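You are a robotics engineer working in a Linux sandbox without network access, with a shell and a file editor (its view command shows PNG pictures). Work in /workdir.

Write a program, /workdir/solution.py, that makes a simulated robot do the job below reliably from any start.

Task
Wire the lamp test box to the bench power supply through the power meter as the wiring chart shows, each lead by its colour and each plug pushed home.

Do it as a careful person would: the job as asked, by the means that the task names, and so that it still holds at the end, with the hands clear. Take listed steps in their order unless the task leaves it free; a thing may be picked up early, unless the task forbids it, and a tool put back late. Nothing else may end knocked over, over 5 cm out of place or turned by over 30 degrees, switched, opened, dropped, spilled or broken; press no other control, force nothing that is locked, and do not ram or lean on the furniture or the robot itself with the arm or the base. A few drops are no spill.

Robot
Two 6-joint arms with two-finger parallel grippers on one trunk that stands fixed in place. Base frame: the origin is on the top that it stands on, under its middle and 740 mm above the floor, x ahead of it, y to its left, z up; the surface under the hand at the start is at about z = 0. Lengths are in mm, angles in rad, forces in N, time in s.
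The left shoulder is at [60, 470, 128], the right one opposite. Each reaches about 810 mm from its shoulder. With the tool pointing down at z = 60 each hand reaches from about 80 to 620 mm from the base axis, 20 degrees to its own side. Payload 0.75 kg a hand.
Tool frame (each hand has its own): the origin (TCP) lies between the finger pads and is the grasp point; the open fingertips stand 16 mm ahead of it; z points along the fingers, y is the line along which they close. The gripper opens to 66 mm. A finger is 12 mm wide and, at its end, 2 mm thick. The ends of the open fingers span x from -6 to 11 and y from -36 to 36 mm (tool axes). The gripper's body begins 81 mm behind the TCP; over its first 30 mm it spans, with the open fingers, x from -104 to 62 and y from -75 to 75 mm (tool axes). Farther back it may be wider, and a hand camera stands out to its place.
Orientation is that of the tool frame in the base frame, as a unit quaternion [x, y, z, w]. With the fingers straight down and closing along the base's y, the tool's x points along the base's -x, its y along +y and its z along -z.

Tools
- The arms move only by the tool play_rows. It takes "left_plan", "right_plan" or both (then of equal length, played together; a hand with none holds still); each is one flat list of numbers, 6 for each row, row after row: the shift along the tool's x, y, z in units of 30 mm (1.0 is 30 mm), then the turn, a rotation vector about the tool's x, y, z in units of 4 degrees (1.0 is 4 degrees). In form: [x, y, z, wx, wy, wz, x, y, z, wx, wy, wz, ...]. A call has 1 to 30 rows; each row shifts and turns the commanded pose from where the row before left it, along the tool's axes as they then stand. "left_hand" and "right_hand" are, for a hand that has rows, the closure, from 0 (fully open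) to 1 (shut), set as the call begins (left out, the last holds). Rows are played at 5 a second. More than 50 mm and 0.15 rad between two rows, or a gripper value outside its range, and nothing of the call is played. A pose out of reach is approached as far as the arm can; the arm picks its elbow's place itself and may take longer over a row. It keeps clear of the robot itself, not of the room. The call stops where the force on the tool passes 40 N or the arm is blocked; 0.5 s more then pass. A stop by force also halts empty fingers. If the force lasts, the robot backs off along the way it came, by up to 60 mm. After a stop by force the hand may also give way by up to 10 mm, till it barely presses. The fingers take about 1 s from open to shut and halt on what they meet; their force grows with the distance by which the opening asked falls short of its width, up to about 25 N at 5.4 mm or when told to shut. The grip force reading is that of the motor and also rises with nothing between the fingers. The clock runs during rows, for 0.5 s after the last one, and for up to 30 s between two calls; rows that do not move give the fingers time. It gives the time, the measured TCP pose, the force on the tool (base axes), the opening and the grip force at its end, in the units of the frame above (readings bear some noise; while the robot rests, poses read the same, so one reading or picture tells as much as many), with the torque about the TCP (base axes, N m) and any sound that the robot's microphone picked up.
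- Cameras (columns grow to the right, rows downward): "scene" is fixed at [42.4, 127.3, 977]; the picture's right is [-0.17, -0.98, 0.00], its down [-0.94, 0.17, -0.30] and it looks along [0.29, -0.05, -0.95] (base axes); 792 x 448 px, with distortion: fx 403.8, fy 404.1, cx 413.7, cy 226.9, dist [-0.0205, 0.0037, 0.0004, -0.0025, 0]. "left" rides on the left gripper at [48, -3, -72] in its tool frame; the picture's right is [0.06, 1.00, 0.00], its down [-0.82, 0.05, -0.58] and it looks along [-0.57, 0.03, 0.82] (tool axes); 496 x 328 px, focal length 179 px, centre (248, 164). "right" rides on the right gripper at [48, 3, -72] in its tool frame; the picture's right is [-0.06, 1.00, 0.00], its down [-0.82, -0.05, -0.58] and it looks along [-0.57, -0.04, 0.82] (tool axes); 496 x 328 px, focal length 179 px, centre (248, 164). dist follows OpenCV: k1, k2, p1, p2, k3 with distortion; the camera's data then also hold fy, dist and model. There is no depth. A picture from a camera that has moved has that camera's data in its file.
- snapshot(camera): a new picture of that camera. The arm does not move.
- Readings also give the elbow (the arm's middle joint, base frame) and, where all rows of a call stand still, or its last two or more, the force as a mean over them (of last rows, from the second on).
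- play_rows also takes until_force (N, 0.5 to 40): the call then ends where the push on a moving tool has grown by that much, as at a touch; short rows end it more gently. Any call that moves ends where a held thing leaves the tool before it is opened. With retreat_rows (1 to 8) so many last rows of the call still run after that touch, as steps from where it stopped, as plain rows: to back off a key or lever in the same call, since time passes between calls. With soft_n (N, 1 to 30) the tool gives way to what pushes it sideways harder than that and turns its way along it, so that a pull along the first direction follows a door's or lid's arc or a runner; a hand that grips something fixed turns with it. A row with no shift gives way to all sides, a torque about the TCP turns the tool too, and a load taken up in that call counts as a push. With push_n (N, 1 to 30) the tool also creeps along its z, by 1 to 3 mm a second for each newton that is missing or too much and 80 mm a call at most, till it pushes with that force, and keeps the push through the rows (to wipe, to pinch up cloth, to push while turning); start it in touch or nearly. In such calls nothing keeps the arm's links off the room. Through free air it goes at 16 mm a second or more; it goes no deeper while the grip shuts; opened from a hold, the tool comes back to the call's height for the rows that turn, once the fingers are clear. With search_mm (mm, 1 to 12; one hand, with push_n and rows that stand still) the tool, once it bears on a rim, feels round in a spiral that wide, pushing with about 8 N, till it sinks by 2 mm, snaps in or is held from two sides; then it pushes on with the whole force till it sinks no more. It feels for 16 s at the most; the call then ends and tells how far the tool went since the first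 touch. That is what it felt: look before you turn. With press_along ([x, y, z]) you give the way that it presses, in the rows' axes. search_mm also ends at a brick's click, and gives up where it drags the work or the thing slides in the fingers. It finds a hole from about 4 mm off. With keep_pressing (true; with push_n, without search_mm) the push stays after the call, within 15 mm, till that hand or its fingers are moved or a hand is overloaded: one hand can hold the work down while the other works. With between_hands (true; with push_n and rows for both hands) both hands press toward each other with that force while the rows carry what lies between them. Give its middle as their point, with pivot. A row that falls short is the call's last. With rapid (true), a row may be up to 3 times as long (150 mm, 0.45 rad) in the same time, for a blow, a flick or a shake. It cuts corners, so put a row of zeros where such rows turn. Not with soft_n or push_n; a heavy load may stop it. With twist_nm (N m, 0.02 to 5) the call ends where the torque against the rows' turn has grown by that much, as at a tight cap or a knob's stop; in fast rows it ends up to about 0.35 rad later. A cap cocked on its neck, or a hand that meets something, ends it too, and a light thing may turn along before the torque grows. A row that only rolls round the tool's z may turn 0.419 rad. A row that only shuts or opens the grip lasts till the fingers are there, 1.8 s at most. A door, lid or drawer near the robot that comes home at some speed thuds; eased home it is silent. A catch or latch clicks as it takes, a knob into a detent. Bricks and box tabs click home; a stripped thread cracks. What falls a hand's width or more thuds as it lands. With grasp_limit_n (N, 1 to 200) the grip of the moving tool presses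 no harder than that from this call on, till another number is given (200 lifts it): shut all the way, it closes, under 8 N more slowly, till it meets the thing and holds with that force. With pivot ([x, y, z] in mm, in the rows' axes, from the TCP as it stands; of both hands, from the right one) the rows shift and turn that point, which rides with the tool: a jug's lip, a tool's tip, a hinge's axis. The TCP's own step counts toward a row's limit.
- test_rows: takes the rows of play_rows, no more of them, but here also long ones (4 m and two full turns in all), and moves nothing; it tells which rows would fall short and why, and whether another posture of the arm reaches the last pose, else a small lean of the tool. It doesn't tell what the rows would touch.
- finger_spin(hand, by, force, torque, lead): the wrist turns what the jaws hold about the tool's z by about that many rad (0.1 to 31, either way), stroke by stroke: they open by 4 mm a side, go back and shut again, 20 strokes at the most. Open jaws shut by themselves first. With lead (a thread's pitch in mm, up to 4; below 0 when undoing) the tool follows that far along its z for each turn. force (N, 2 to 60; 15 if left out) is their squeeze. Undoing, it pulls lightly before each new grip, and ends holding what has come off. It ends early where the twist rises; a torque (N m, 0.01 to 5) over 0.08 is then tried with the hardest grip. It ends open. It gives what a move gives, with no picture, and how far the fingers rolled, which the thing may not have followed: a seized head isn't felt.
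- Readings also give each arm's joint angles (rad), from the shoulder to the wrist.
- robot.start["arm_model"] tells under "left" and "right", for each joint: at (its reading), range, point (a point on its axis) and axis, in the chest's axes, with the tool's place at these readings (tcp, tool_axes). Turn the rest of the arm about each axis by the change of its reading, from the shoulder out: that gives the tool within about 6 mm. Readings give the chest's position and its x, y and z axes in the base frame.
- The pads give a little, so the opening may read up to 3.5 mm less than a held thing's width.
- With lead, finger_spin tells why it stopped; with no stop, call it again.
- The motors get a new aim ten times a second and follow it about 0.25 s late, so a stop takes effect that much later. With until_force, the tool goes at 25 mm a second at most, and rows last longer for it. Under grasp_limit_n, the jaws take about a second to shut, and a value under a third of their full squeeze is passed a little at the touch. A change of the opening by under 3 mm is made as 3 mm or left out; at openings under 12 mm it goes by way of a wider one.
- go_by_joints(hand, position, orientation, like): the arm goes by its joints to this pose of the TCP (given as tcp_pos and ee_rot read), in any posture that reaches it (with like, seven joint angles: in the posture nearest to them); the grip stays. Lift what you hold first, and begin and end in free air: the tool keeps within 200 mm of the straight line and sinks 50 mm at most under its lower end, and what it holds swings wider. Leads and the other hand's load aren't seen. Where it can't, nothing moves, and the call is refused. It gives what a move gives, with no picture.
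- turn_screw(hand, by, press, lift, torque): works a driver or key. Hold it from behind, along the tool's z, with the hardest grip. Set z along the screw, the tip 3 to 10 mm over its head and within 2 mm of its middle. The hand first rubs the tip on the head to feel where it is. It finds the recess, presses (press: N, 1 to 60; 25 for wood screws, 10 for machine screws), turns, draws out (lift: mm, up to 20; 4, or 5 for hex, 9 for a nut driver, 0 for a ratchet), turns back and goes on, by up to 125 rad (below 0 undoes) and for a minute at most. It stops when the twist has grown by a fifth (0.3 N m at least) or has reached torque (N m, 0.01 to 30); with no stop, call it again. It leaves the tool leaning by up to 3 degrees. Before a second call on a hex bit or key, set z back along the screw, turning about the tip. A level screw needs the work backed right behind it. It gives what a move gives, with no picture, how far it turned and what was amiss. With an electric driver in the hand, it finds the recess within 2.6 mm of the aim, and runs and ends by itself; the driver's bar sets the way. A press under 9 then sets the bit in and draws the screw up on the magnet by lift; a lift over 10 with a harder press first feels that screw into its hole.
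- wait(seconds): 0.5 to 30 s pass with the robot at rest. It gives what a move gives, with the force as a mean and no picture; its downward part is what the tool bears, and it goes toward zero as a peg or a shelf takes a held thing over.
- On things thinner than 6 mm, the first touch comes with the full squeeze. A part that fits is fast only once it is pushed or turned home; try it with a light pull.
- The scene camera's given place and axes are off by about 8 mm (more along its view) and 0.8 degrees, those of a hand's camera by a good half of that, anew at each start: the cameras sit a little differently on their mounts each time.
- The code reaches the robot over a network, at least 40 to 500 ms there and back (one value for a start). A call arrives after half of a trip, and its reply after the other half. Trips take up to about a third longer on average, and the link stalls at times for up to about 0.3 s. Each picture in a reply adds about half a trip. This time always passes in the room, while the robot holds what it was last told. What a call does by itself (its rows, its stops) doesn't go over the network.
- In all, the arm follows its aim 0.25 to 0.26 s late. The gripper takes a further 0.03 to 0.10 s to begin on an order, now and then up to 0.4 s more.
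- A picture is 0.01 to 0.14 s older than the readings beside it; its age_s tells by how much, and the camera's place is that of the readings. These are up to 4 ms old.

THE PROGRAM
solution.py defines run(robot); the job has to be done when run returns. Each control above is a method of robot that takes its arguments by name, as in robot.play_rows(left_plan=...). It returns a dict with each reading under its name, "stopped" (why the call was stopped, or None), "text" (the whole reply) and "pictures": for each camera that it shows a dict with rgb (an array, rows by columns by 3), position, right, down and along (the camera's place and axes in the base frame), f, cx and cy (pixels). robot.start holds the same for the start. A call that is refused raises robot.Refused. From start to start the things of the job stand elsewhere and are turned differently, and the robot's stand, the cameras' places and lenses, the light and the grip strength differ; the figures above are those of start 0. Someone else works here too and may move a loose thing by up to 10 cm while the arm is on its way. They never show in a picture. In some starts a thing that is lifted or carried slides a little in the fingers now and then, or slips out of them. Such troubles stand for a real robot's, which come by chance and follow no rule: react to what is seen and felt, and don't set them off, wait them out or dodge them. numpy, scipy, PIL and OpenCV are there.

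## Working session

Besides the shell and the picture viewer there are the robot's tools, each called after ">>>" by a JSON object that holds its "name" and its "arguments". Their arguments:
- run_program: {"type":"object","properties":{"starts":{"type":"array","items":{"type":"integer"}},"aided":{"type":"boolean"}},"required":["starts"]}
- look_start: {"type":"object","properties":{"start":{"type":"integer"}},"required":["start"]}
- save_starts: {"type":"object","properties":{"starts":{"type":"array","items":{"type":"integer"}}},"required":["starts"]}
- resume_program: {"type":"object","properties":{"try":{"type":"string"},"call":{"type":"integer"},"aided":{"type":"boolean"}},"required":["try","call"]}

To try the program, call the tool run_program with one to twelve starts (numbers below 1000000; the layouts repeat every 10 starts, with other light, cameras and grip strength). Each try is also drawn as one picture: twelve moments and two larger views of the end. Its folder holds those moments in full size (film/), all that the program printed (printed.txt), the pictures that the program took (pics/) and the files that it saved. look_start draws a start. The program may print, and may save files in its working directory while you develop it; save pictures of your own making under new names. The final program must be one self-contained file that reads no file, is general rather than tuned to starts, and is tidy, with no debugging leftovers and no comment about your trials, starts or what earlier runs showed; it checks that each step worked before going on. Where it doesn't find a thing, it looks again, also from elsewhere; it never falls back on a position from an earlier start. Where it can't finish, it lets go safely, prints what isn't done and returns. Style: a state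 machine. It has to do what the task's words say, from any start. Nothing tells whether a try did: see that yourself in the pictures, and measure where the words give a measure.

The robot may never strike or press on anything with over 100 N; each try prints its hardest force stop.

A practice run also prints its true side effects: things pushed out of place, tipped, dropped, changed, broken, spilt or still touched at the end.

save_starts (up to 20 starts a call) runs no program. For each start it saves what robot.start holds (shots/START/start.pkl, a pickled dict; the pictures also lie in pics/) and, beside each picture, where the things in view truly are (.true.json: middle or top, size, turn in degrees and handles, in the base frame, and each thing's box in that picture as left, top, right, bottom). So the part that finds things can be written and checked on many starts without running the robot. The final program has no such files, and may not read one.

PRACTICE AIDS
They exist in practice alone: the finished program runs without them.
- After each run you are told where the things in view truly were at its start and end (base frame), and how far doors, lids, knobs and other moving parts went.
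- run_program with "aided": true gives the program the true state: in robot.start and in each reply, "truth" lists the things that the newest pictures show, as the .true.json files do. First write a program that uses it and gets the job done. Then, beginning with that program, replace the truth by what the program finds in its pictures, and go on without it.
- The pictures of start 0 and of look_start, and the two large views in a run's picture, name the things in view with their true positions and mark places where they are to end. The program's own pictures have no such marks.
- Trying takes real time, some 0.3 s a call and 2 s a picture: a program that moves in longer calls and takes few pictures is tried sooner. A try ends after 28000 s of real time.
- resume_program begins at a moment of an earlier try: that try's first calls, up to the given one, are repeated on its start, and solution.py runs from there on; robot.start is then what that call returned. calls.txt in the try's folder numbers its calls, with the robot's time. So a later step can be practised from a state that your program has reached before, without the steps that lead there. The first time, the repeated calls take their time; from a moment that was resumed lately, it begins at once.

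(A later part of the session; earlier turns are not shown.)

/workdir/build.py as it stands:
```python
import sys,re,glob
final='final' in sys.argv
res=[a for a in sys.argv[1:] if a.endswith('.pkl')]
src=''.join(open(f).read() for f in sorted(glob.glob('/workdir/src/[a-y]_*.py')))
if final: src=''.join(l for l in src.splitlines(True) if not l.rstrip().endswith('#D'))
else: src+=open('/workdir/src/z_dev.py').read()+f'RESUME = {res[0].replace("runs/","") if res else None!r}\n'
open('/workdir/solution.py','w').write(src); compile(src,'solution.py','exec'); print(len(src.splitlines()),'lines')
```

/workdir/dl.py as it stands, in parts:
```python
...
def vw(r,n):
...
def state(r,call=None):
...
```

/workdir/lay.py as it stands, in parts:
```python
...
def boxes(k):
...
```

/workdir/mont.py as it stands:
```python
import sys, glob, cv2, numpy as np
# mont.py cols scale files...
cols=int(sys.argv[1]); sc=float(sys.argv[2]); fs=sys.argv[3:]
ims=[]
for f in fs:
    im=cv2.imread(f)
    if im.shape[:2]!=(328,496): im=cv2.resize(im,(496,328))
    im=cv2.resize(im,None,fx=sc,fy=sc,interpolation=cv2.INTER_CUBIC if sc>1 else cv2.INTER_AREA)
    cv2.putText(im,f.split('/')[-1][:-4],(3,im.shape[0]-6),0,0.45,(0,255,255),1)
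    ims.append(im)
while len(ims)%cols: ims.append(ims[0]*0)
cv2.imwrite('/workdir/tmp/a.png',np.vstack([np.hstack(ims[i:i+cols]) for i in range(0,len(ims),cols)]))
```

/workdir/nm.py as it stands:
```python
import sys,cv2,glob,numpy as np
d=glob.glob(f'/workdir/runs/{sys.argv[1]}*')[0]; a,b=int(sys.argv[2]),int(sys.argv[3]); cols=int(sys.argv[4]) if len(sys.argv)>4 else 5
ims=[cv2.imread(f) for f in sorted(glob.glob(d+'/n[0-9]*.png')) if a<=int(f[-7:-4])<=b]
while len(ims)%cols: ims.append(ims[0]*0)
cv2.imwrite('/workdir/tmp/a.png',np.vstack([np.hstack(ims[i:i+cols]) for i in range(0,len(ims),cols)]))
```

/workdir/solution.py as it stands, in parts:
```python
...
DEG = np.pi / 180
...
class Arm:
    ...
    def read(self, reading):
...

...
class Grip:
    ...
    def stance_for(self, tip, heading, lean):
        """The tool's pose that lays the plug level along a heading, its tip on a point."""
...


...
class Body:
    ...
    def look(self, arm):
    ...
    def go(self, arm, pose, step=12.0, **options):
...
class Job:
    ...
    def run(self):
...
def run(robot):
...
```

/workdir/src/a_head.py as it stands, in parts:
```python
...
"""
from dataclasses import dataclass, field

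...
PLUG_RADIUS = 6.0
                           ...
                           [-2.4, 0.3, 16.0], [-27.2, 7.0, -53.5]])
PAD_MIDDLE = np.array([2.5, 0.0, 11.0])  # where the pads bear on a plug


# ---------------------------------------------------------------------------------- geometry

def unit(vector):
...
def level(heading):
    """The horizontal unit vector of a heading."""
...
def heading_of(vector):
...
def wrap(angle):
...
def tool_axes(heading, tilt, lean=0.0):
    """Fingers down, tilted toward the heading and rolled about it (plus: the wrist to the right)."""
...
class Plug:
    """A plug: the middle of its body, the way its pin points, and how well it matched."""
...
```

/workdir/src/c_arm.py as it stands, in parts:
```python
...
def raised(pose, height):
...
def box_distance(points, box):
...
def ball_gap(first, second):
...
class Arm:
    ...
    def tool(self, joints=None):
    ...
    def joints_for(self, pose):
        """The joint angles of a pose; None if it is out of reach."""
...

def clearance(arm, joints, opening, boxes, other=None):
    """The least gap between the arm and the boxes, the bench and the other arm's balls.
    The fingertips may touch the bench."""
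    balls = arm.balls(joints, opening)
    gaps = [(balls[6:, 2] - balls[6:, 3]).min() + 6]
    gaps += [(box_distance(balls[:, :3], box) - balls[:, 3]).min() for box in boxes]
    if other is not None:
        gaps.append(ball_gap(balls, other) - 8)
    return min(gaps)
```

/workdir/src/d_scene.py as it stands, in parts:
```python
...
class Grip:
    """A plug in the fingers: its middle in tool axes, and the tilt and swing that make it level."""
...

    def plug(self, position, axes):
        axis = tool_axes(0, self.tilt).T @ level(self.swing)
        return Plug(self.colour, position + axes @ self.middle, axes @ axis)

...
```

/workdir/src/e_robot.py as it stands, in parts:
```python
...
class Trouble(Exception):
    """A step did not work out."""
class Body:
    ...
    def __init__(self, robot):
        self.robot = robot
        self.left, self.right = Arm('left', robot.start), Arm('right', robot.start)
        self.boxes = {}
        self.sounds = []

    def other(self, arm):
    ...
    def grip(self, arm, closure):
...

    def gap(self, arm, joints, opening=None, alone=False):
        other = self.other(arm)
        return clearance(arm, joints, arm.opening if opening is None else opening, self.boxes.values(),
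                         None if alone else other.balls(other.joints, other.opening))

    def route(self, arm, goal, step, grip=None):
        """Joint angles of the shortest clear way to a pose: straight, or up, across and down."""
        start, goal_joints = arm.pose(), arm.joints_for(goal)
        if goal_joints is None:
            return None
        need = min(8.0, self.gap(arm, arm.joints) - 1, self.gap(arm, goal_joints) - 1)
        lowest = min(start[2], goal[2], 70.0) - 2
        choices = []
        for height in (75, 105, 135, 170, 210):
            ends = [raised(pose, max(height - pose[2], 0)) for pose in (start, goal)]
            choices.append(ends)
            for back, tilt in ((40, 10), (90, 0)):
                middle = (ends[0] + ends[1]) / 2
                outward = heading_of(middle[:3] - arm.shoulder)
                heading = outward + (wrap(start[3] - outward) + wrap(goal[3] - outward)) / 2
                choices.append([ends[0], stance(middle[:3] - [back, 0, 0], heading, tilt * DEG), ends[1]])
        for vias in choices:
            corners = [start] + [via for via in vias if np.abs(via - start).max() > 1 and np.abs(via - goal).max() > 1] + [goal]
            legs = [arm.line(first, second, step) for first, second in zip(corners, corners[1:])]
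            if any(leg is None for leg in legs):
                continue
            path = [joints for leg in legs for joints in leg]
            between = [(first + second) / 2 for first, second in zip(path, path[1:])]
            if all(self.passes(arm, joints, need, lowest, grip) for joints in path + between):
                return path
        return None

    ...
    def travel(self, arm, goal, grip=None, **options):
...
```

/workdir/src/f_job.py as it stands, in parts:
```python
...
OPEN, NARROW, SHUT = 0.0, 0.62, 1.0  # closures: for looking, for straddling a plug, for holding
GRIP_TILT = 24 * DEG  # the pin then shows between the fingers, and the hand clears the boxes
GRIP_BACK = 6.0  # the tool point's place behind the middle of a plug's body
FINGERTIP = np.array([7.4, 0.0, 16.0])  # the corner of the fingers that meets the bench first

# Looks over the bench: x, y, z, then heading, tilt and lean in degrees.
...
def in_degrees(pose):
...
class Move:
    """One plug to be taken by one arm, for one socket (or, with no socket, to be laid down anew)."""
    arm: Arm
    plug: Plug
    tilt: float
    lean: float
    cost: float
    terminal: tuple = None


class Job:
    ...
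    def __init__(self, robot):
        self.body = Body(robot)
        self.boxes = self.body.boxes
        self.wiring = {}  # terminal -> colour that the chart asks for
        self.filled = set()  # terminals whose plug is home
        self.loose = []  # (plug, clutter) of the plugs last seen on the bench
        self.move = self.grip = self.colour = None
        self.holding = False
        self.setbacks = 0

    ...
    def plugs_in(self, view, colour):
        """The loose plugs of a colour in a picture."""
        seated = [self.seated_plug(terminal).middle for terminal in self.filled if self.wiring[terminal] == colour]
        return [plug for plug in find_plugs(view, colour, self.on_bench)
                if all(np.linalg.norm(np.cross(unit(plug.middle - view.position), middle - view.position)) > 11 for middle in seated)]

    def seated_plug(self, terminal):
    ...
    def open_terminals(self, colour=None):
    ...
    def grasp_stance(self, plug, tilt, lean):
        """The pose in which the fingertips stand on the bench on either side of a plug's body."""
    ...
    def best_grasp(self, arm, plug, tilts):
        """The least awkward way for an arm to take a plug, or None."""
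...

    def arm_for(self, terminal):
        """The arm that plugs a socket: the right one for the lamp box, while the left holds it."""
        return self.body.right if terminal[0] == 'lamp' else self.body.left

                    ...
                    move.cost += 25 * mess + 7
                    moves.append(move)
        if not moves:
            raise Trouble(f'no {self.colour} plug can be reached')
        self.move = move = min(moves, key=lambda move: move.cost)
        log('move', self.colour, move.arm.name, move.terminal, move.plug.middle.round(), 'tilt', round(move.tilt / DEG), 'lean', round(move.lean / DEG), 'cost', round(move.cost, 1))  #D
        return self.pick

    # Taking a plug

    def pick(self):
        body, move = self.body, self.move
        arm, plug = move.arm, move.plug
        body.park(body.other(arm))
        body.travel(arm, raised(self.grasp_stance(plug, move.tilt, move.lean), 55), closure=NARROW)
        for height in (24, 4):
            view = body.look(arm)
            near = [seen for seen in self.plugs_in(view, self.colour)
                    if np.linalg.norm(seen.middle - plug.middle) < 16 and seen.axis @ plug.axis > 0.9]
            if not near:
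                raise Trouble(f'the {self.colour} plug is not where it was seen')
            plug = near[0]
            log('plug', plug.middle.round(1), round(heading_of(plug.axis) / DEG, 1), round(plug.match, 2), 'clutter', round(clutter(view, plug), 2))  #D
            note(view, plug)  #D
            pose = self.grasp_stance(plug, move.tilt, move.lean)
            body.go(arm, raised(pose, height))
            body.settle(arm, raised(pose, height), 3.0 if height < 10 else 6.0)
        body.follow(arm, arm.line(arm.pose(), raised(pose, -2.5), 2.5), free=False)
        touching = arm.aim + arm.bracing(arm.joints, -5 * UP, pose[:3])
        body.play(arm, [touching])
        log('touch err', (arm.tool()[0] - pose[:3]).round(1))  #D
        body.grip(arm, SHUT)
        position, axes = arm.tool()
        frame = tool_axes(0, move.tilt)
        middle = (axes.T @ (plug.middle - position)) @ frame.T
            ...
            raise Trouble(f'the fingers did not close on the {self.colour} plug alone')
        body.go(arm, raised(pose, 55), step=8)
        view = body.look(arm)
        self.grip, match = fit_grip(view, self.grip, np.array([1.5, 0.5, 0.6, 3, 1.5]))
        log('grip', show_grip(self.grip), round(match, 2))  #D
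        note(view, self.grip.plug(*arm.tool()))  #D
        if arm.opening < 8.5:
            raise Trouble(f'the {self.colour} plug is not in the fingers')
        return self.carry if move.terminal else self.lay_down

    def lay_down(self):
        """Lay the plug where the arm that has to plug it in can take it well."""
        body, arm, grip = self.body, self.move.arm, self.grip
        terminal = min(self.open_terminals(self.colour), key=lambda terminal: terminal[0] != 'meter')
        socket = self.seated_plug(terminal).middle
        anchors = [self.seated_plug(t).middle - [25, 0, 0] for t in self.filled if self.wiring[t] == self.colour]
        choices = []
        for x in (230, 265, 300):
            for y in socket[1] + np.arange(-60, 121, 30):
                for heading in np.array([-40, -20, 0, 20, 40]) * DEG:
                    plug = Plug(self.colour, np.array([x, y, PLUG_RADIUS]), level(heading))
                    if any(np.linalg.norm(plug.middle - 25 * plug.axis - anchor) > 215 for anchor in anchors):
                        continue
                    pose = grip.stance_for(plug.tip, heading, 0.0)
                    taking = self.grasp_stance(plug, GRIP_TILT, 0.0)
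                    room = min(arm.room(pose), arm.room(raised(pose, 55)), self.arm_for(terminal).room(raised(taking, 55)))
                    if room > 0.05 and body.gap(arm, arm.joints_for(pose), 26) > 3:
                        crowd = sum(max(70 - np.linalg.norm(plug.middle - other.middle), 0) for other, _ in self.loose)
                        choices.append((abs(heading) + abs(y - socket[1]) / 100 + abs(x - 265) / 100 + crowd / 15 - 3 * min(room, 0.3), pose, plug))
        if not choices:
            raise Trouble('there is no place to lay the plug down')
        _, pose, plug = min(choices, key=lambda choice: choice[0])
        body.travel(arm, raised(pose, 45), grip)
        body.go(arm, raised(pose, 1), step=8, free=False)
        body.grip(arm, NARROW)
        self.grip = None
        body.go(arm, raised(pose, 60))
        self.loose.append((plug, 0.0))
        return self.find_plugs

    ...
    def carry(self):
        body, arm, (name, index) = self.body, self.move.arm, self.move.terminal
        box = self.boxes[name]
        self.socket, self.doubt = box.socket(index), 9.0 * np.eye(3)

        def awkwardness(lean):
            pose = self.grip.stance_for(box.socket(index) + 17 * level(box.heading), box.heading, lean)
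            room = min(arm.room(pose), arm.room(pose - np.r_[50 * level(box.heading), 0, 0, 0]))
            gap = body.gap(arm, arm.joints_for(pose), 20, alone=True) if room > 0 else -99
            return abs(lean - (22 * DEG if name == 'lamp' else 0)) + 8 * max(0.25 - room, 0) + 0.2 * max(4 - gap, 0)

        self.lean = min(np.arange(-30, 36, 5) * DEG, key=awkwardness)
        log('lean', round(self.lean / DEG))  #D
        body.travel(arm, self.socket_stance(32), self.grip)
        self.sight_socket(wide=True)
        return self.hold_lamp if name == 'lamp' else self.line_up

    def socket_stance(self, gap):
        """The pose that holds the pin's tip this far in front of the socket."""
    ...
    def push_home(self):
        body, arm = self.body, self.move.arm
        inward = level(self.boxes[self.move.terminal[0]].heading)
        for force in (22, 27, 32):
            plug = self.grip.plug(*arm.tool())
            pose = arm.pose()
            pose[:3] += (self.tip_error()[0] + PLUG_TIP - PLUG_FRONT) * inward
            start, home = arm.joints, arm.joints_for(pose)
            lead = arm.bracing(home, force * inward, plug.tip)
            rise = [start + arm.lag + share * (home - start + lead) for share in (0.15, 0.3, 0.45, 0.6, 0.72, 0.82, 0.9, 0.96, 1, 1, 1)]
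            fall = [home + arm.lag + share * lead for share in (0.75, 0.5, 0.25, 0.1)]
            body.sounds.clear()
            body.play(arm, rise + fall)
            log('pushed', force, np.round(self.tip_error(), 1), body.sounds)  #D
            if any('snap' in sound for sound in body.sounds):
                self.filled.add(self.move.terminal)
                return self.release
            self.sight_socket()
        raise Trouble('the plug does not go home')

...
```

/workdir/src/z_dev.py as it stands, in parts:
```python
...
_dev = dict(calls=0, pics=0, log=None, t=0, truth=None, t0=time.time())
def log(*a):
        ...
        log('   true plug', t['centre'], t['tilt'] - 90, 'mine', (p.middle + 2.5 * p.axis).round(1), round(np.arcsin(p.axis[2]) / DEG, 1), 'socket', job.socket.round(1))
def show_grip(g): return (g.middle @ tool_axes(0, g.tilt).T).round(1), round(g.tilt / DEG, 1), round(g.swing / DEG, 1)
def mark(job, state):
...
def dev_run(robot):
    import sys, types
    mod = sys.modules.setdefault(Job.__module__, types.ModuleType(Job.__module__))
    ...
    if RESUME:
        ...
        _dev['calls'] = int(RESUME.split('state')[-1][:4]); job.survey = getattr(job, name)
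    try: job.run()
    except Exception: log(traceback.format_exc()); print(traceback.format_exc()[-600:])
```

View /workdir/tmp/a.png

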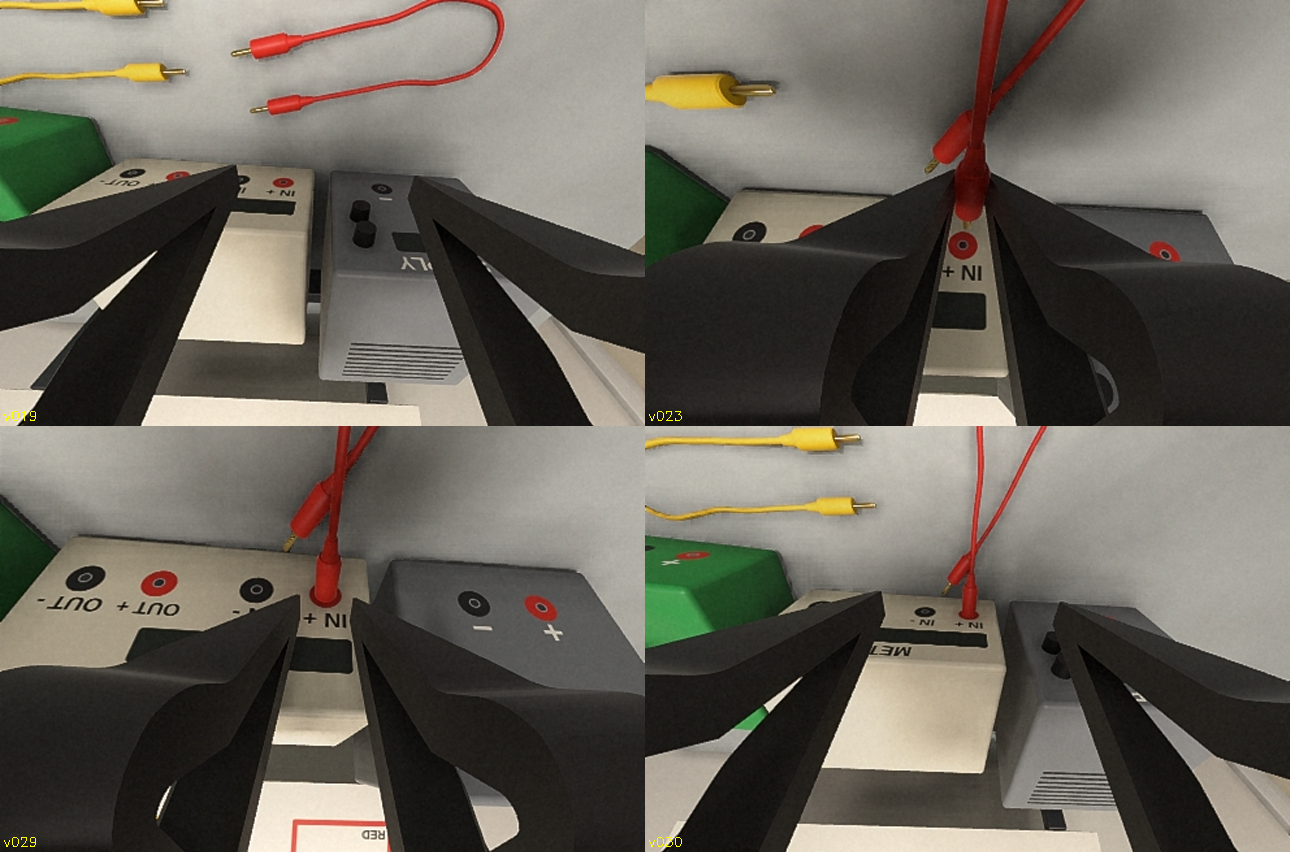

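View /workdir/runs/016_start0/film.png

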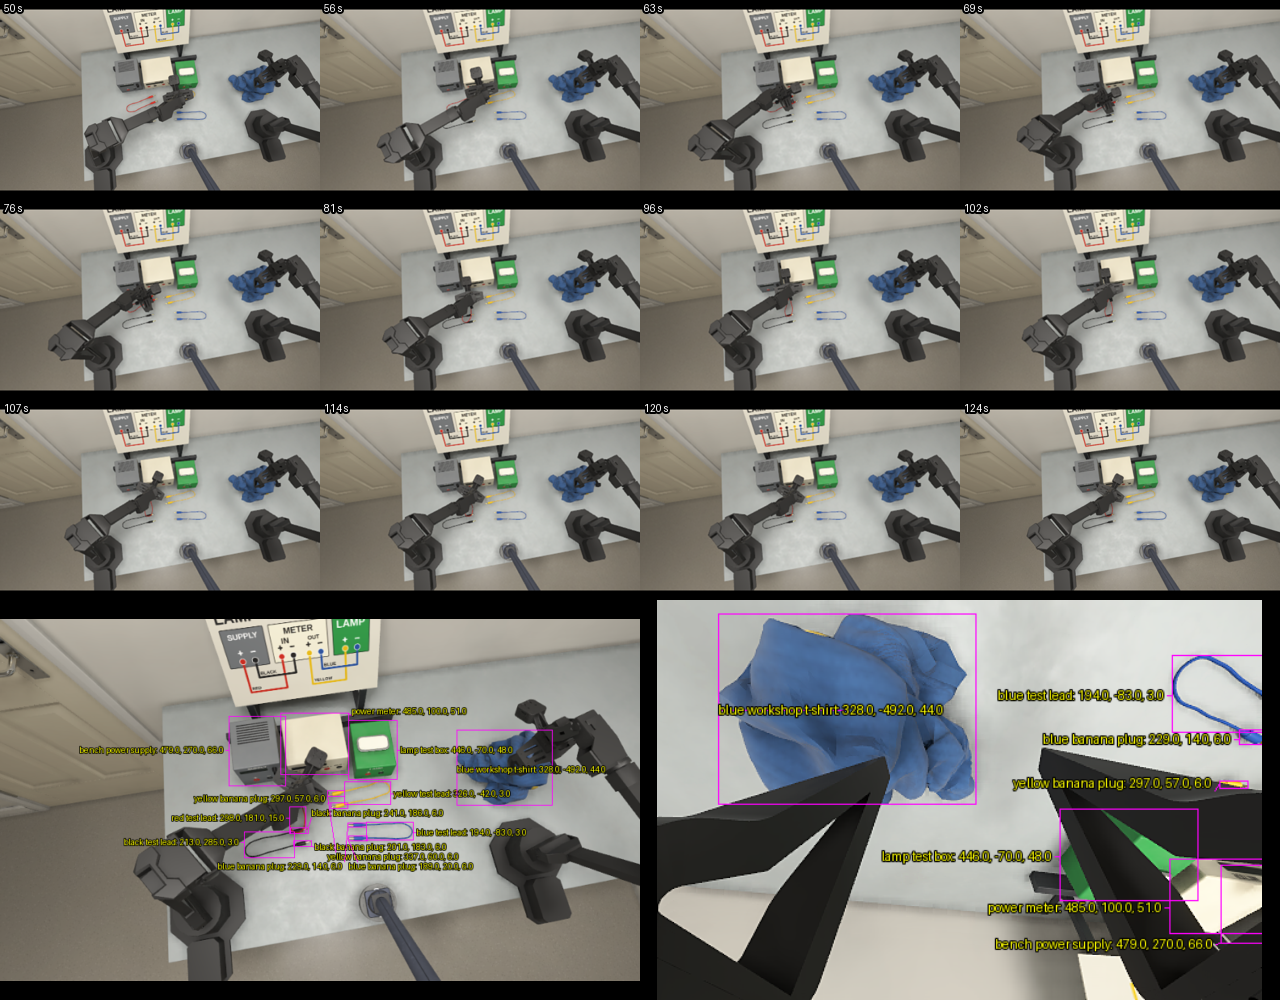

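```bash
cd /workdir && python - <<'E'
s=open('build.py').read()
s=s.replace("open('/workdir/solution.py','w')","if 'exp' in sys.argv: src+=open('/workdir/exp.py').read()\nopen('/workdir/solution.py','w')")
open('build.py','w').write(s)
p='src/z_dev.py'; s=open(p).read()
s=s.replace("    try: job.run()\n","    try: experiment(job) if 'experiment' in globals() else job.run()\n")
s=s.replace("def show_grip","""def plugs_true(job, colour, arm, tag=''):
    job.body.look(arm); T = list(_dev['truth'] or [])
    log(tag, [(t['centre'], t['yaw'], t['tilt']) for t in T if t['name'] == colour + ' banana plug'], [(t['centre'], t['size']) for t in T if t['name'] == colour + ' test lead'])
def show_grip""")
open(p,'w').write(s)
E
cat > exp.py <<'E'
def experiment(job):
    body=job.body; arm=body.left; g=job.grip
    def to(x,y,z,h=0):
        body.go(arm,g.stance_for(np.array([x,y,z],float),h*DEG,0.0),step=15)
        plugs_true(job,'red',arm,f'AT {x} {y} {z} {h}')
    to(330,200,60,-40); to(330,230,60,0); to(330,290,60); to(330,240,60); to(330,190,60); to(330,140,60); to(330,220,60); to(330,290,60); to(375,290,36); to(400,290,36)
    to(330,290,120); to(330,290,180); to(330,290,240); to(330,290,120); to(330,290,60); to(400,290,36)
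E
python build.py runs/016_start0/state0050_carry.pkl exp
```

```text
1487 lines
```

>>> {"name": "resume_program", "arguments": {"try": "016_start0", "call": 50, "aided": true}}

```text
start 0: the program ran to its end; ended at 80 s after 2 calls; force stops 0; side effects: rig red lead a is still touched; picture: runs/017_start0/film.png
truly, at the start (base frame, mm): red test lead middle [312.0, 253.0, 3.0]; red banana plug middle [315.0, 150.0, 6.0], turned 12.0 degrees; red banana plug middle [354.0, 159.0, 6.0], turned -165.0 degrees; black test lead middle [213.0, 285.0, 3.0]; black banana plug middle [201.0, 183.0, 6.0], turned -9.0 degrees; black banana plug middle [240.0, 186.0, 6.0], turned 2.0 degrees; yellow test lead middle [326.0, -42.0, 3.0]; yellow banana plug middle [297.0, 57.0, 6.0], turned 2.0 degrees; yellow banana plug middle [337.0, 60.0, 6.0], turned 4.0 degrees; blue test lead middle [194.0, -83.0, 3.0]; blue banana plug middle [189.0, 20.0, 6.0], turned 177.0 degrees; blue banana plug middle [229.0, 14.0, 6.0], turned 179.0 degrees; lamp test box middle [446.0, -70.0, 48.0], turned -93.0 degrees; bench power supply middle [479.0, 270.0, 66.0], turned -90.0 degrees; power meter middle [485.0, 100.0, 51.0], turned -90.0 degrees
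truly, at the end (base frame, mm): red test lead middle [286.0, 287.0, 19.0]; red banana plug middle [314.0, 217.0, 62.0], turned -97.0 degrees; red banana plug middle [342.0, 187.0, 6.0], turned -159.0 degrees; black test lead middle [213.0, 285.0, 3.0]; black banana plug middle [201.0, 183.0, 6.0], turned -9.0 degrees; black banana plug middle [240.0, 186.0, 6.0], turned 2.0 degrees; yellow test lead middle [326.0, -42.0, 3.0]; yellow banana plug middle [297.0, 57.0, 6.0], turned 2.0 degrees; yellow banana plug middle [337.0, 60.0, 6.0], turned 4.0 degrees; blue test lead middle [194.0, -83.0, 3.0]; blue banana plug middle [189.0, 20.0, 6.0], turned 177.0 degrees; blue banana plug middle [229.0, 14.0, 6.0], turned 179.0 degrees; bench power supply middle [479.0, 270.0, 66.0], turned -90.0 degrees; blue workshop t-shirt middle [328.0, -492.0, 44.0], its own corners (two of the hem, then the upper outer ends) [[422.0, -484.0, 4.0], [318.0, -512.0, 2.0], [409.0, -364.0, 12.0], [397.0, -552.0, 1.0]], the middle of its top edge [218.0, -460.0, 4.0], 12% lying open; power meter middle [485.0, 100.0, 51.0], turned -90.0 degrees; lamp test box middle [446.0, -70.0, 48.0], turned -93.0 degrees
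 to(330,220,60); to(330,290,60); to(375,290,36); to(400,290,36)
    ~~^^^^^^^^^^^^^^^^
  File "solution.py", line 1485, in to
    plugs_true(job,'red',arm,f'AT {x} {y} {z} {h}')
    ~~~~~~~~~~^^^^^^^^^^^^^^^^^^^^^^^^^^^^^^^^^^^^^
  File "solution.py", line 1462, in plugs_true
    log(tag, [(t['centre'], t['yaw'], t['tilt']) for t in T if t['name'] == colour + ' banana plug'], [(t['centre'], t['size']) for t in T if t['name'] == colour + ' test lead'])
                                                                                                                     ~^^^^^^^^
KeyError: 'size'
```

```bash
cd /workdir && python - <<'E'
p='src/z_dev.py'; s=open(p).read()
s=s.replace("[(t['centre'], t['size']) for t","[t['centre'] for t").replace("(t['centre'], t['yaw'], t['tilt']) for","(t['centre'], t['tilt']) for")
open(p,'w').write(s)
E
cat > exp.py <<'E'
def experiment(job):
    body=job.body; arm=body.left; g=job.grip
    body.travel(body.right,in_degrees((265,0,120,90,42,0)))
    def to(x,y,z,h=0):
        body.go(arm,g.stance_for(np.array([x,y,z],float),h*DEG,0.0),step=15)
        plugs_true(job,'red',body.right,f'AT {x} {y} {z} {h}')
    to(330,200,60,-40); to(330,230,60,0); to(330,290,60); to(330,240,60); to(330,190,60); to(330,150,60); to(330,220,60); to(330,290,60); to(375,290,36); to(400,290,36)
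    to(330,290,120); to(330,290,180); to(330,290,230); to(330,290,120); to(330,290,60); to(400,290,36)
E
python build.py runs/016_start0/state0050_carry.pkl exp
```

```text
1488 lines
```

>>> {"name": "resume_program", "arguments": {"try": "016_start0", "call": 50, "aided": true}}

```text
start 0: the program ran to its end; ended at 123 s after 33 calls; force stops 0; side effects: rig red lead a is still touched; picture: runs/018_start0/film.png
truly, at the start (base frame, mm): red test lead middle [312.0, 253.0, 3.0]; red banana plug middle [315.0, 150.0, 6.0], turned 12.0 degrees; red banana plug middle [354.0, 159.0, 6.0], turned -165.0 degrees; black test lead middle [213.0, 285.0, 3.0]; black banana plug middle [201.0, 183.0, 6.0], turned -9.0 degrees; black banana plug middle [240.0, 186.0, 6.0], turned 2.0 degrees; yellow test lead middle [326.0, -42.0, 3.0]; yellow banana plug middle [297.0, 57.0, 6.0], turned 2.0 degrees; yellow banana plug middle [337.0, 60.0, 6.0], turned 4.0 degrees; blue test lead middle [194.0, -83.0, 3.0]; blue banana plug middle [189.0, 20.0, 6.0], turned 177.0 degrees; blue banana plug middle [229.0, 14.0, 6.0], turned 179.0 degrees; lamp test box middle [446.0, -70.0, 48.0], turned -93.0 degrees; bench power supply middle [479.0, 270.0, 66.0], turned -90.0 degrees; power meter middle [485.0, 100.0, 51.0], turned -90.0 degrees
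truly, at the end (base frame, mm): red test lead middle [276.0, 308.0, 12.0]; red banana plug middle [376.0, 289.0, 35.0], turned -78.0 degrees; red banana plug middle [350.0, 252.0, 6.0], turned -141.0 degrees; black test lead middle [200.0, 285.0, 3.0]; black banana plug middle [200.0, 185.0, 6.0], turned 15.0 degrees; black banana plug middle [241.0, 187.0, 6.0], turned 7.0 degrees; yellow test lead middle [326.0, -42.0, 3.0]; yellow banana plug middle [297.0, 57.0, 6.0], turned 2.0 degrees; yellow banana plug middle [337.0, 60.0, 6.0], turned 4.0 degrees; blue test lead middle [194.0, -83.0, 3.0]; blue banana plug middle [189.0, 20.0, 6.0], turned 177.0 degrees; blue banana plug middle [229.0, 14.0, 6.0], turned 179.0 degrees; bench power supply middle [479.0, 270.0, 66.0], turned -90.0 degrees; lamp test box middle [446.0, -70.0, 48.0], turned -93.0 degrees; power meter middle [485.0, 100.0, 51.0], turned -90.0 degrees
```

```bash
cd /workdir && grep ^AT runs/018_start0/log.txt | cut -c1-200; python mont.py 4 0.8 runs/018_start0/v0*.png
```

```text
AT 330 200 60 -40 [([314.0, 216.0, 64.0], 90), ([342.0, 185.0, 6.0], 90)] [[286.0, 285.0, 19.0]]
AT 330 230 60 0 [([305.0, 232.0, 58.0], 90), ([331.0, 200.0, 6.0], 90)] [[241.0, 267.0, 18.0]]
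AT 330 290 60 0 [([306.0, 287.0, 62.0], 90), ([315.0, 213.0, 6.0], 90)] [[228.0, 284.0, 19.0]]
AT 330 240 60 0 [([306.0, 243.0, 58.0], 90), ([315.0, 214.0, 6.0], 90)] [[226.0, 270.0, 19.0]]
AT 330 190 60 0 [([305.0, 189.0, 60.0], 91), ([316.0, 215.0, 6.0], 90)] [[215.0, 224.0, 23.0]]
AT 330 150 60 0 [([307.0, 150.0, 59.0], 91), ([317.0, 213.0, 6.0], 89)] [[214.0, 194.0, 24.0]]
AT 330 220 60 0 [([306.0, 217.0, 60.0], 91), ([318.0, 213.0, 6.0], 88)] [[213.0, 217.0, 25.0]]
AT 330 290 60 0 [([306.0, 290.0, 62.0], 91), ([314.0, 219.0, 6.0], 90)] [[216.0, 259.0, 26.0]]
AT 375 290 36 0 [([351.0, 290.0, 35.0], 90), ([313.0, 221.0, 6.0], 90)] [[250.0, 295.0, 15.0]]
AT 400 290 36 0 [([376.0, 289.0, 35.0], 91), ([317.0, 218.0, 6.0], 90)] [[277.0, 306.0, 12.0]]
AT 330 290 120 0 [([306.0, 291.0, 120.0], 91), ([320.0, 222.0, 6.0], 90)] [[229.0, 286.0, 46.0]]
AT 330 290 180 0 [([306.0, 290.0, 179.0], 91), ([322.0, 223.0, 8.0], 76)] [[231.0, 278.0, 89.0]]
AT 330 290 230 0 [([305.0, 289.0, 230.0], 91), ([269.0, 280.0, 18.0], 51)] [[206.0, 289.0, 142.0]]
AT 330 290 120 0 [([308.0, 290.0, 119.0], 93), ([291.0, 275.0, 8.0], 76)] [[206.0, 301.0, 68.0]]
AT 330 290 60 0 [([307.0, 291.0, 59.0], 93), ([313.0, 267.0, 6.0], 90)] [[215.0, 297.0, 21.0]]
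AT 400 290 36 0 [([376.0, 289.0, 35.0], 92), ([350.0, 252.0, 6.0], 90)] [[276.0, 308.0, 12.0]]
```

View /workdir/tmp/a.png

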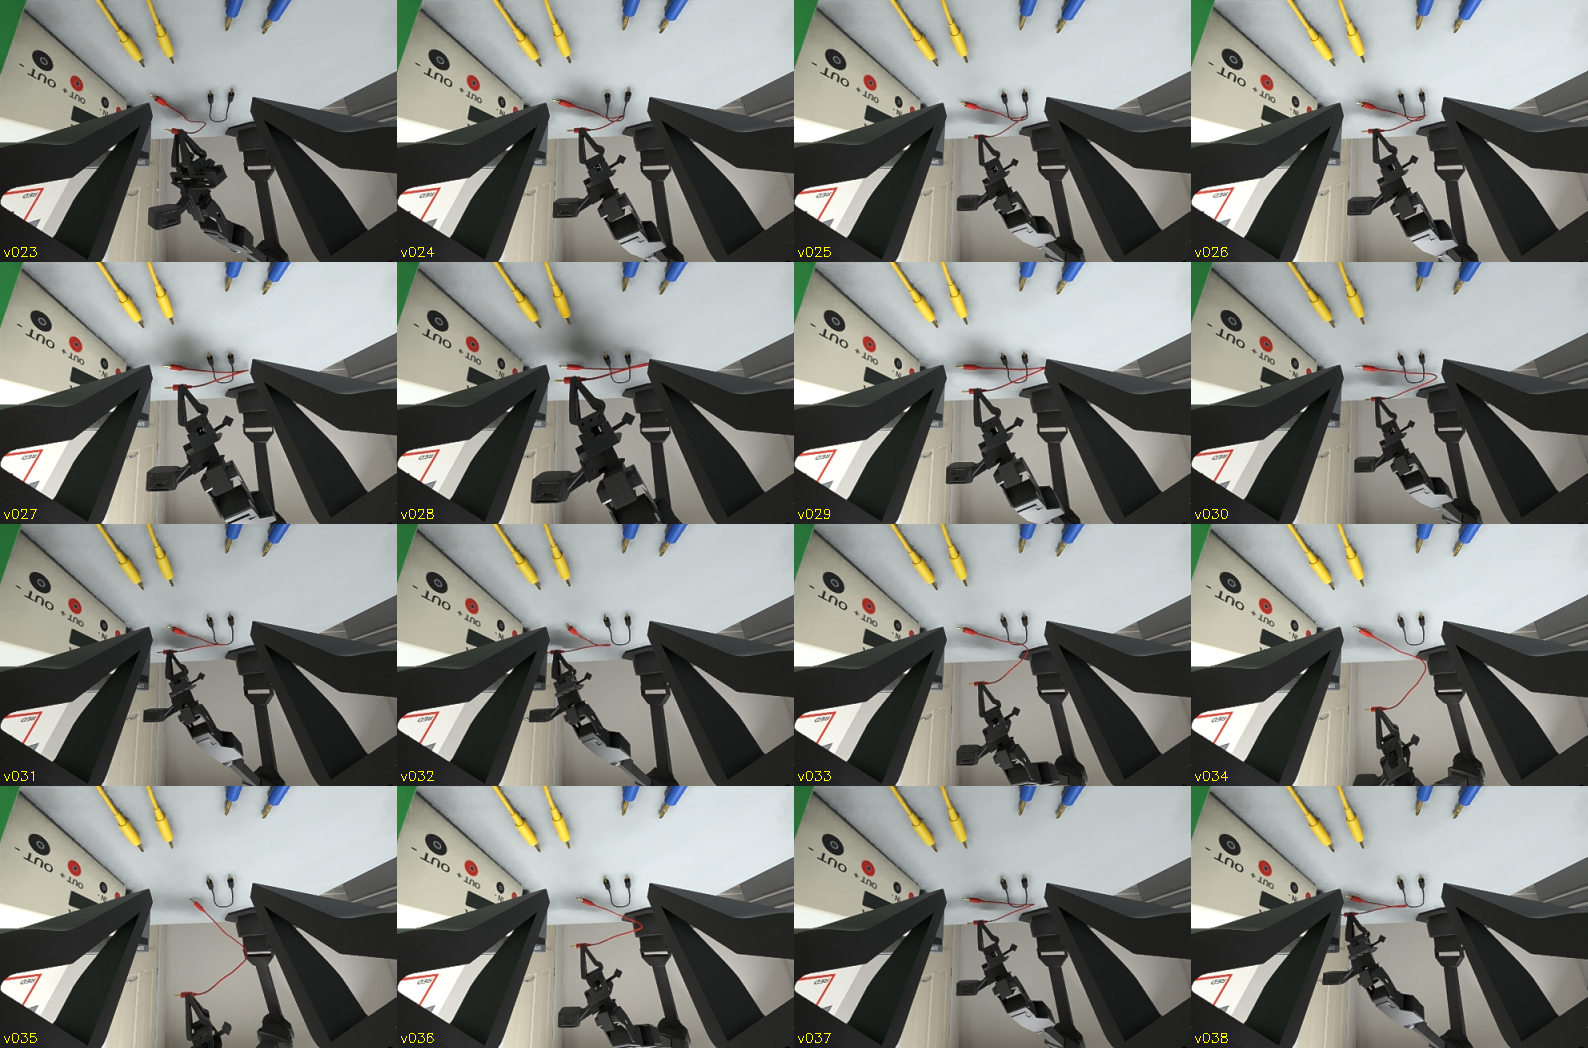

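```bash
cd /workdir
python - <<'E'
p='src/c_arm.py'; s=open(p).read()
a=s.index('def clearance')
s=s[:a].rstrip()+'\n'
open(p,'w').write(s)
p='src/e_robot.py'; s=open(p).read()
s=s.replace("""        self.boxes = {}
        self.sounds""","""        self.boxes = {}
        self.seated = {}  # terminal -> the plug that is home in it
        self.sounds""")
a=s.index("    def gap("); b=s.index("    def route(")
s=s[:a]+'''    def gap(self, arm, joints, opening=None, alone=False):
        """The least gap between the arm and the bench (which the fingertips may touch), the boxes,
        the seated plugs and, unless it is taken to be alone, the other arm."""
        balls, other = arm.balls(joints, arm.opening if opening is None else opening), self.other(arm)
        gaps = [(balls[6:, 2] - balls[6:, 3]).min() + 6]
        gaps += [(box_distance(balls[:, :3], box) - balls[:, 3]).min() for box in self.boxes.values()]
        gaps += [ball_gap(balls, plug.balls()) for plug in self.seated.values()]
        if not alone:
            gaps.append(ball_gap(balls, other.balls(other.joints, other.opening)) - 8)
        return min(gaps)

'''+s[b:]
open(p,'w').write(s)
p='src/a_head.py'; s=open(p).read()
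s=s.rstrip()+'''

    def balls(self):
        """The plug and the stiff first stretch of its cable as balls (x, y, z, radius)."""
        along = np.arange(8, -65, -8)
        return np.column_stack([self.middle + np.outer(along, self.axis), np.where(along > -20, PLUG_RADIUS, 3.5)])
'''
s=s.replace("from dataclasses import dataclass, field","from dataclasses import dataclass")
open(p,'w').write(s)
p='src/f_job.py'; s=open(p).read()
s=s.replace("        self.filled = set()  # terminals whose plug is home\n","        self.seated = self.body.seated\n")
s=s.replace("self.filled.add(self.move.terminal)\n                return","self.seated[self.move.terminal] = self.seated_plug(self.move.terminal)\n                return")
s=s.replace("self.filled","self.seated")
a=s.index("    def arm_for("); b=s.index("    # Taking a plug")
s=s[:a]+'''    def plugging(self, arm, terminal, grip):
        """How awkward it is for an arm to plug a socket, and the best lean of the hand for it."""
        box = self.boxes[terminal[0]]
        socket, inward = box.socket(terminal[1]), level(box.heading)
        if box.name == 'lamp' and arm is self.body.left:
            return np.inf, 0.0
        lever = abs(np.cross(socket - arm.shoulder, inward)[2])
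        choices = [(np.inf, 0.0)]
        for lean in np.arange(-30, 36, 5) * DEG:
            home, start = (grip.stance_for(socket + depth * inward, box.heading, lean) for depth in (17, -32))
            room = min(arm.room(home), arm.room(raised(start, 25)))
            if room > 0.03:
                gap = self.body.gap(arm, arm.joints_for(home), 20, alone=True)
                wanted = 22 * DEG if box.name == 'lamp' else 0
                choices.append((4 * abs(lean - wanted) + 30 * max(0.25 - room, 0) + 0.8 * max(4 - gap, 0), lean))
        cost, lean = min(choices)
        return cost + max(lever - 440, 0) / 20, lean

    def choose_move(self):
        terminals = self.open_terminals(self.colour)
        plugs = [(plug, mess) for plug, mess in self.loose if plug.colour == self.colour]
        arms = self.body.left, self.body.right
        moves = []
        for terminal in terminals:
            efforts = [self.plugging(arm, terminal, Grip.usual(self.colour))[0] for arm in arms]
            for plug, mess in plugs:
                drawback = 25 * mess
                if len(terminals) == 2:
                    # The other plug stays clear of the boxes if the lead's bend lies on this socket's
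                    # side, and the lead stays untwisted if its left plug goes to the left socket.
                    side = 1 if terminal == terminals[0] else -1
                    on_left = sum(np.sign(np.cross(plug.axis, plug.middle - other.middle)[2]) for other, _ in plugs)
                    drawback += 12 * side * plug.axis[1] + 4 * (on_left * side < 0)
                for arm, effort in zip(arms, efforts):
                    direct = self.best_grasp(arm, plug, [GRIP_TILT])
                    handing = self.best_grasp(arm, plug, np.array([-10, 0, 12, 24, 36]) * DEG)
                    if direct:
                        moves.append(replace(direct, cost=direct.cost + drawback + effort, terminal=terminal))
                    if handing:
                        moves.append(replace(handing, cost=handing.cost + drawback + min(efforts) + 6, terminal=terminal,
                                             taker=arms[np.argmin(efforts)]))
        moves = [move for move in moves if np.isfinite(move.cost)]
        if not moves:
            raise Trouble(f'no {self.colour} plug can be reached')
        self.move = move = min(moves, key=lambda move: move.cost)
        log('move', self.colour, move.arm.name, move.terminal, 'for ' + move.taker.name if move.taker else '', move.plug.middle.round(), 'tilt', round(move.tilt / DEG), 'lean', round(move.lean / DEG), 'cost', round(move.cost, 1))  #D
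        return self.pick

'''+s[b:]
s=s.replace('''    """One plug to be taken by one arm, for one socket (or, with no socket, to be laid down anew)."""''','''    """A plug to be taken by an arm for a socket. With a taker it is only laid down anew, for that arm."""''')
s=s.replace("    terminal: tuple = None\n","    terminal: tuple = None\n    taker: Arm = None\n")
s=s.replace("return self.carry if move.terminal else self.lay_down","return self.lay_down if move.taker else self.carry")
a=s.index("        body, arm, grip = self.body, self.move.arm, self.grip\n        terminal = min("); b=s.index("        if not choices:\n            raise Trouble('there is no place")
s=s[:a]+'''        body, move, grip = self.body, self.move, self.grip
        arm, socket = move.arm, self.seated_plug(move.terminal).middle
        anchors = [plug.middle - 25 * plug.axis for plug in self.seated.values() if plug.colour == self.colour]
        crowd = [plug.middle for plug, _ in self.loose] + [plug.middle - 70 * plug.axis for plug in self.seated.values()]
        choices = []
        for x in range(200, 321, 30):
            for y in socket[1] + np.arange(-120, 121, 30):
                for heading in np.arange(-90, 91, 15) * DEG:
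                    plug = Plug(self.colour, np.array([x, y, PLUG_RADIUS]), level(heading))
                    if any(np.linalg.norm(plug.middle - 25 * plug.axis - anchor) > 190 for anchor in anchors):
                        continue
                    pose = grip.stance_for(plug.tip, heading, 0.0)
                    taking = self.grasp_stance(plug, GRIP_TILT, 0.0)
                    room = min(arm.room(pose), arm.room(raised(pose, 55)), move.taker.room(taking), move.taker.room(raised(taking, 55)))
                    if room > 0.06 and min(body.gap(arm, arm.joints_for(pose), 26, alone=True),
                                           body.gap(move.taker, move.taker.joints_for(taking), 26, alone=True)) > 9:
                        cost = abs(wrap(heading - heading_of(move.plug.axis))) + np.linalg.norm(plug.middle - move.plug.middle) / 150
                        cost += sum(max(60 - np.linalg.norm((plug.middle - spot)[:2]), 0) for spot in crowd) / 15
                        choices.append((cost - 6 * min(room, 0.25), pose, plug))
'''+s[b:]
s=s.replace("""        _, pose, plug = min(choices, key=lambda choice: choice[0])
""","""        _, pose, plug = min(choices, key=lambda choice: choice[0])
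        log('lay', plug.middle, round(heading_of(plug.axis) / DEG))  #D
""")
a=s.index("\n        def awkwardness"); b=s.index("        log('lean'")
s=s[:a]+"        self.lean = self.plugging(arm, (name, index), self.grip)[1]\n"+s[b:]
s=s.replace("        body.travel(arm, self.socket_stance(32), self.grip)\n","        body.travel(arm, raised(self.socket_stance(36), 25), self.grip)\n        body.go(arm, self.socket_stance(32), step=6)\n")
s=s.replace("""            body.go(arm, raised(pose, height))
            body.settle""","""            if body.go(arm, raised(pose, height), until_force=18) or arm.tool()[0][2] > pose[2] + height + 6:
                raise Trouble('something lies in the way of the fingers')
            body.settle""")
s=s.replace("GRIP_TILT = 24 * DEG  # the pin then shows between the fingers, and the hand clears the boxes\nGRIP_BACK = 6.0  # the tool point's place behind the middle of a plug's body\n","")
s=s.replace("FINGERTIP = np.array([7.4, 0.0, 16.0])  # the corner of the fingers that meets the bench first\n","")
open(p,'w').write(s)
p='src/a_head.py'; s=open(p).read()
s=s.replace("from dataclasses import dataclass","from dataclasses import dataclass, replace")
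s=s.replace("# where the pads bear on a plug\n","""# where the pads bear on a plug
FINGERTIP = np.array([7.4, 0.0, 16.0])  # the corner of the fingers that meets the bench first
GRIP_TILT = 24 * DEG  # the pin then shows between the fingers, and the hand clears the boxes
GRIP_BACK = 6.0  # the tool point's place behind the middle of a plug's body
""")
open(p,'w').write(s)
p='src/d_scene.py'; s=open(p).read()
s=s.replace("""    def plug(self, position, axes):""","""    @classmethod
    def usual(cls, colour):
        return cls(colour, np.array([GRIP_BACK, 0, -11.5]) @ tool_axes(0, GRIP_TILT), GRIP_TILT)

    def plug(self, position, axes):""")
open(p,'w').write(s)
E
python build.py
```

```text
1501 lines
```

>>> {"name": "run_program", "arguments": {"starts": [0], "aided": true}}

```text
start 0: the program ran to its end; ended at 478 s after 288 calls; force stops 0; side effects: rig lamp is still touched; rig blue lead b is still touched; rig yellow lead is still touched; picture: runs/019_start0/film.png
truly, at the start (base frame, mm): red test lead middle [312.0, 253.0, 3.0]; red banana plug middle [315.0, 150.0, 6.0], turned 12.0 degrees; red banana plug middle [354.0, 159.0, 6.0], turned -165.0 degrees; black test lead middle [213.0, 285.0, 3.0]; black banana plug middle [201.0, 183.0, 6.0], turned -9.0 degrees; black banana plug middle [240.0, 186.0, 6.0], turned 2.0 degrees; yellow test lead middle [326.0, -42.0, 3.0]; yellow banana plug middle [297.0, 57.0, 6.0], turned 2.0 degrees; yellow banana plug middle [337.0, 60.0, 6.0], turned 4.0 degrees; blue test lead middle [194.0, -83.0, 3.0]; blue banana plug middle [189.0, 20.0, 6.0], turned 177.0 degrees; blue banana plug middle [229.0, 14.0, 6.0], turned 179.0 degrees; lamp test box middle [446.0, -70.0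, 48.0], turned -93.0 degrees; bench power supply middle [479.0, 270.0, 66.0], turned -90.0 degrees; power meter middle [485.0, 100.0, 51.0], turned -90.0 degrees
truly, at the end (base frame, mm): red test lead middle [318.0, 226.0, 20.0]; red banana plug middle [401.0, 290.0, 36.0], turned -86.0 degrees; red banana plug middle [401.0, 164.0, 36.0], turned -89.0 degrees; black test lead middle [305.0, 189.0, 20.0]; black banana plug middle [401.0, 126.0, 36.0], turned 90.0 degrees; black banana plug middle [401.0, 250.0, 36.0], turned -91.0 degrees; yellow test lead middle [359.0, -45.0, 44.0]; yellow banana plug middle [401.0, 74.0, 36.0], turned -90.0 degrees; yellow banana plug middle [383.0, -93.0, 36.0], turned -74.0 degrees; blue test lead middle [236.0, -99.0, 3.0]; blue banana plug middle [194.0, 29.0, 6.0], turned 10.0 degrees; blue banana plug middle [363.0, -115.0, 28.0], turned 175.0 degrees; lamp test box middle [471.0, -86.0, 48.0], turned -72.0 degrees; power meter middle [486.0, 100.0, 51.0], turned -90.0 degrees; bench power supply middle [480.0, 270.0, 66.0], turned -90.0 degrees; blue workshop t-shirt middle [328.0, -492.0, 44.0], its own corners (two of the hem, then the upper outer ends) [[422.0, -484.0, 4.0], [318.0, -512.0, 2.0], [409.0, -364.0, 12.0], [397.0, -552.0, 1.0]], the middle of its top edge [218.0, -460.0, 4.0], 12% lying open
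push_home: the plug does not go home
not done: [('meter', 3), ('lamp', 1)]
```

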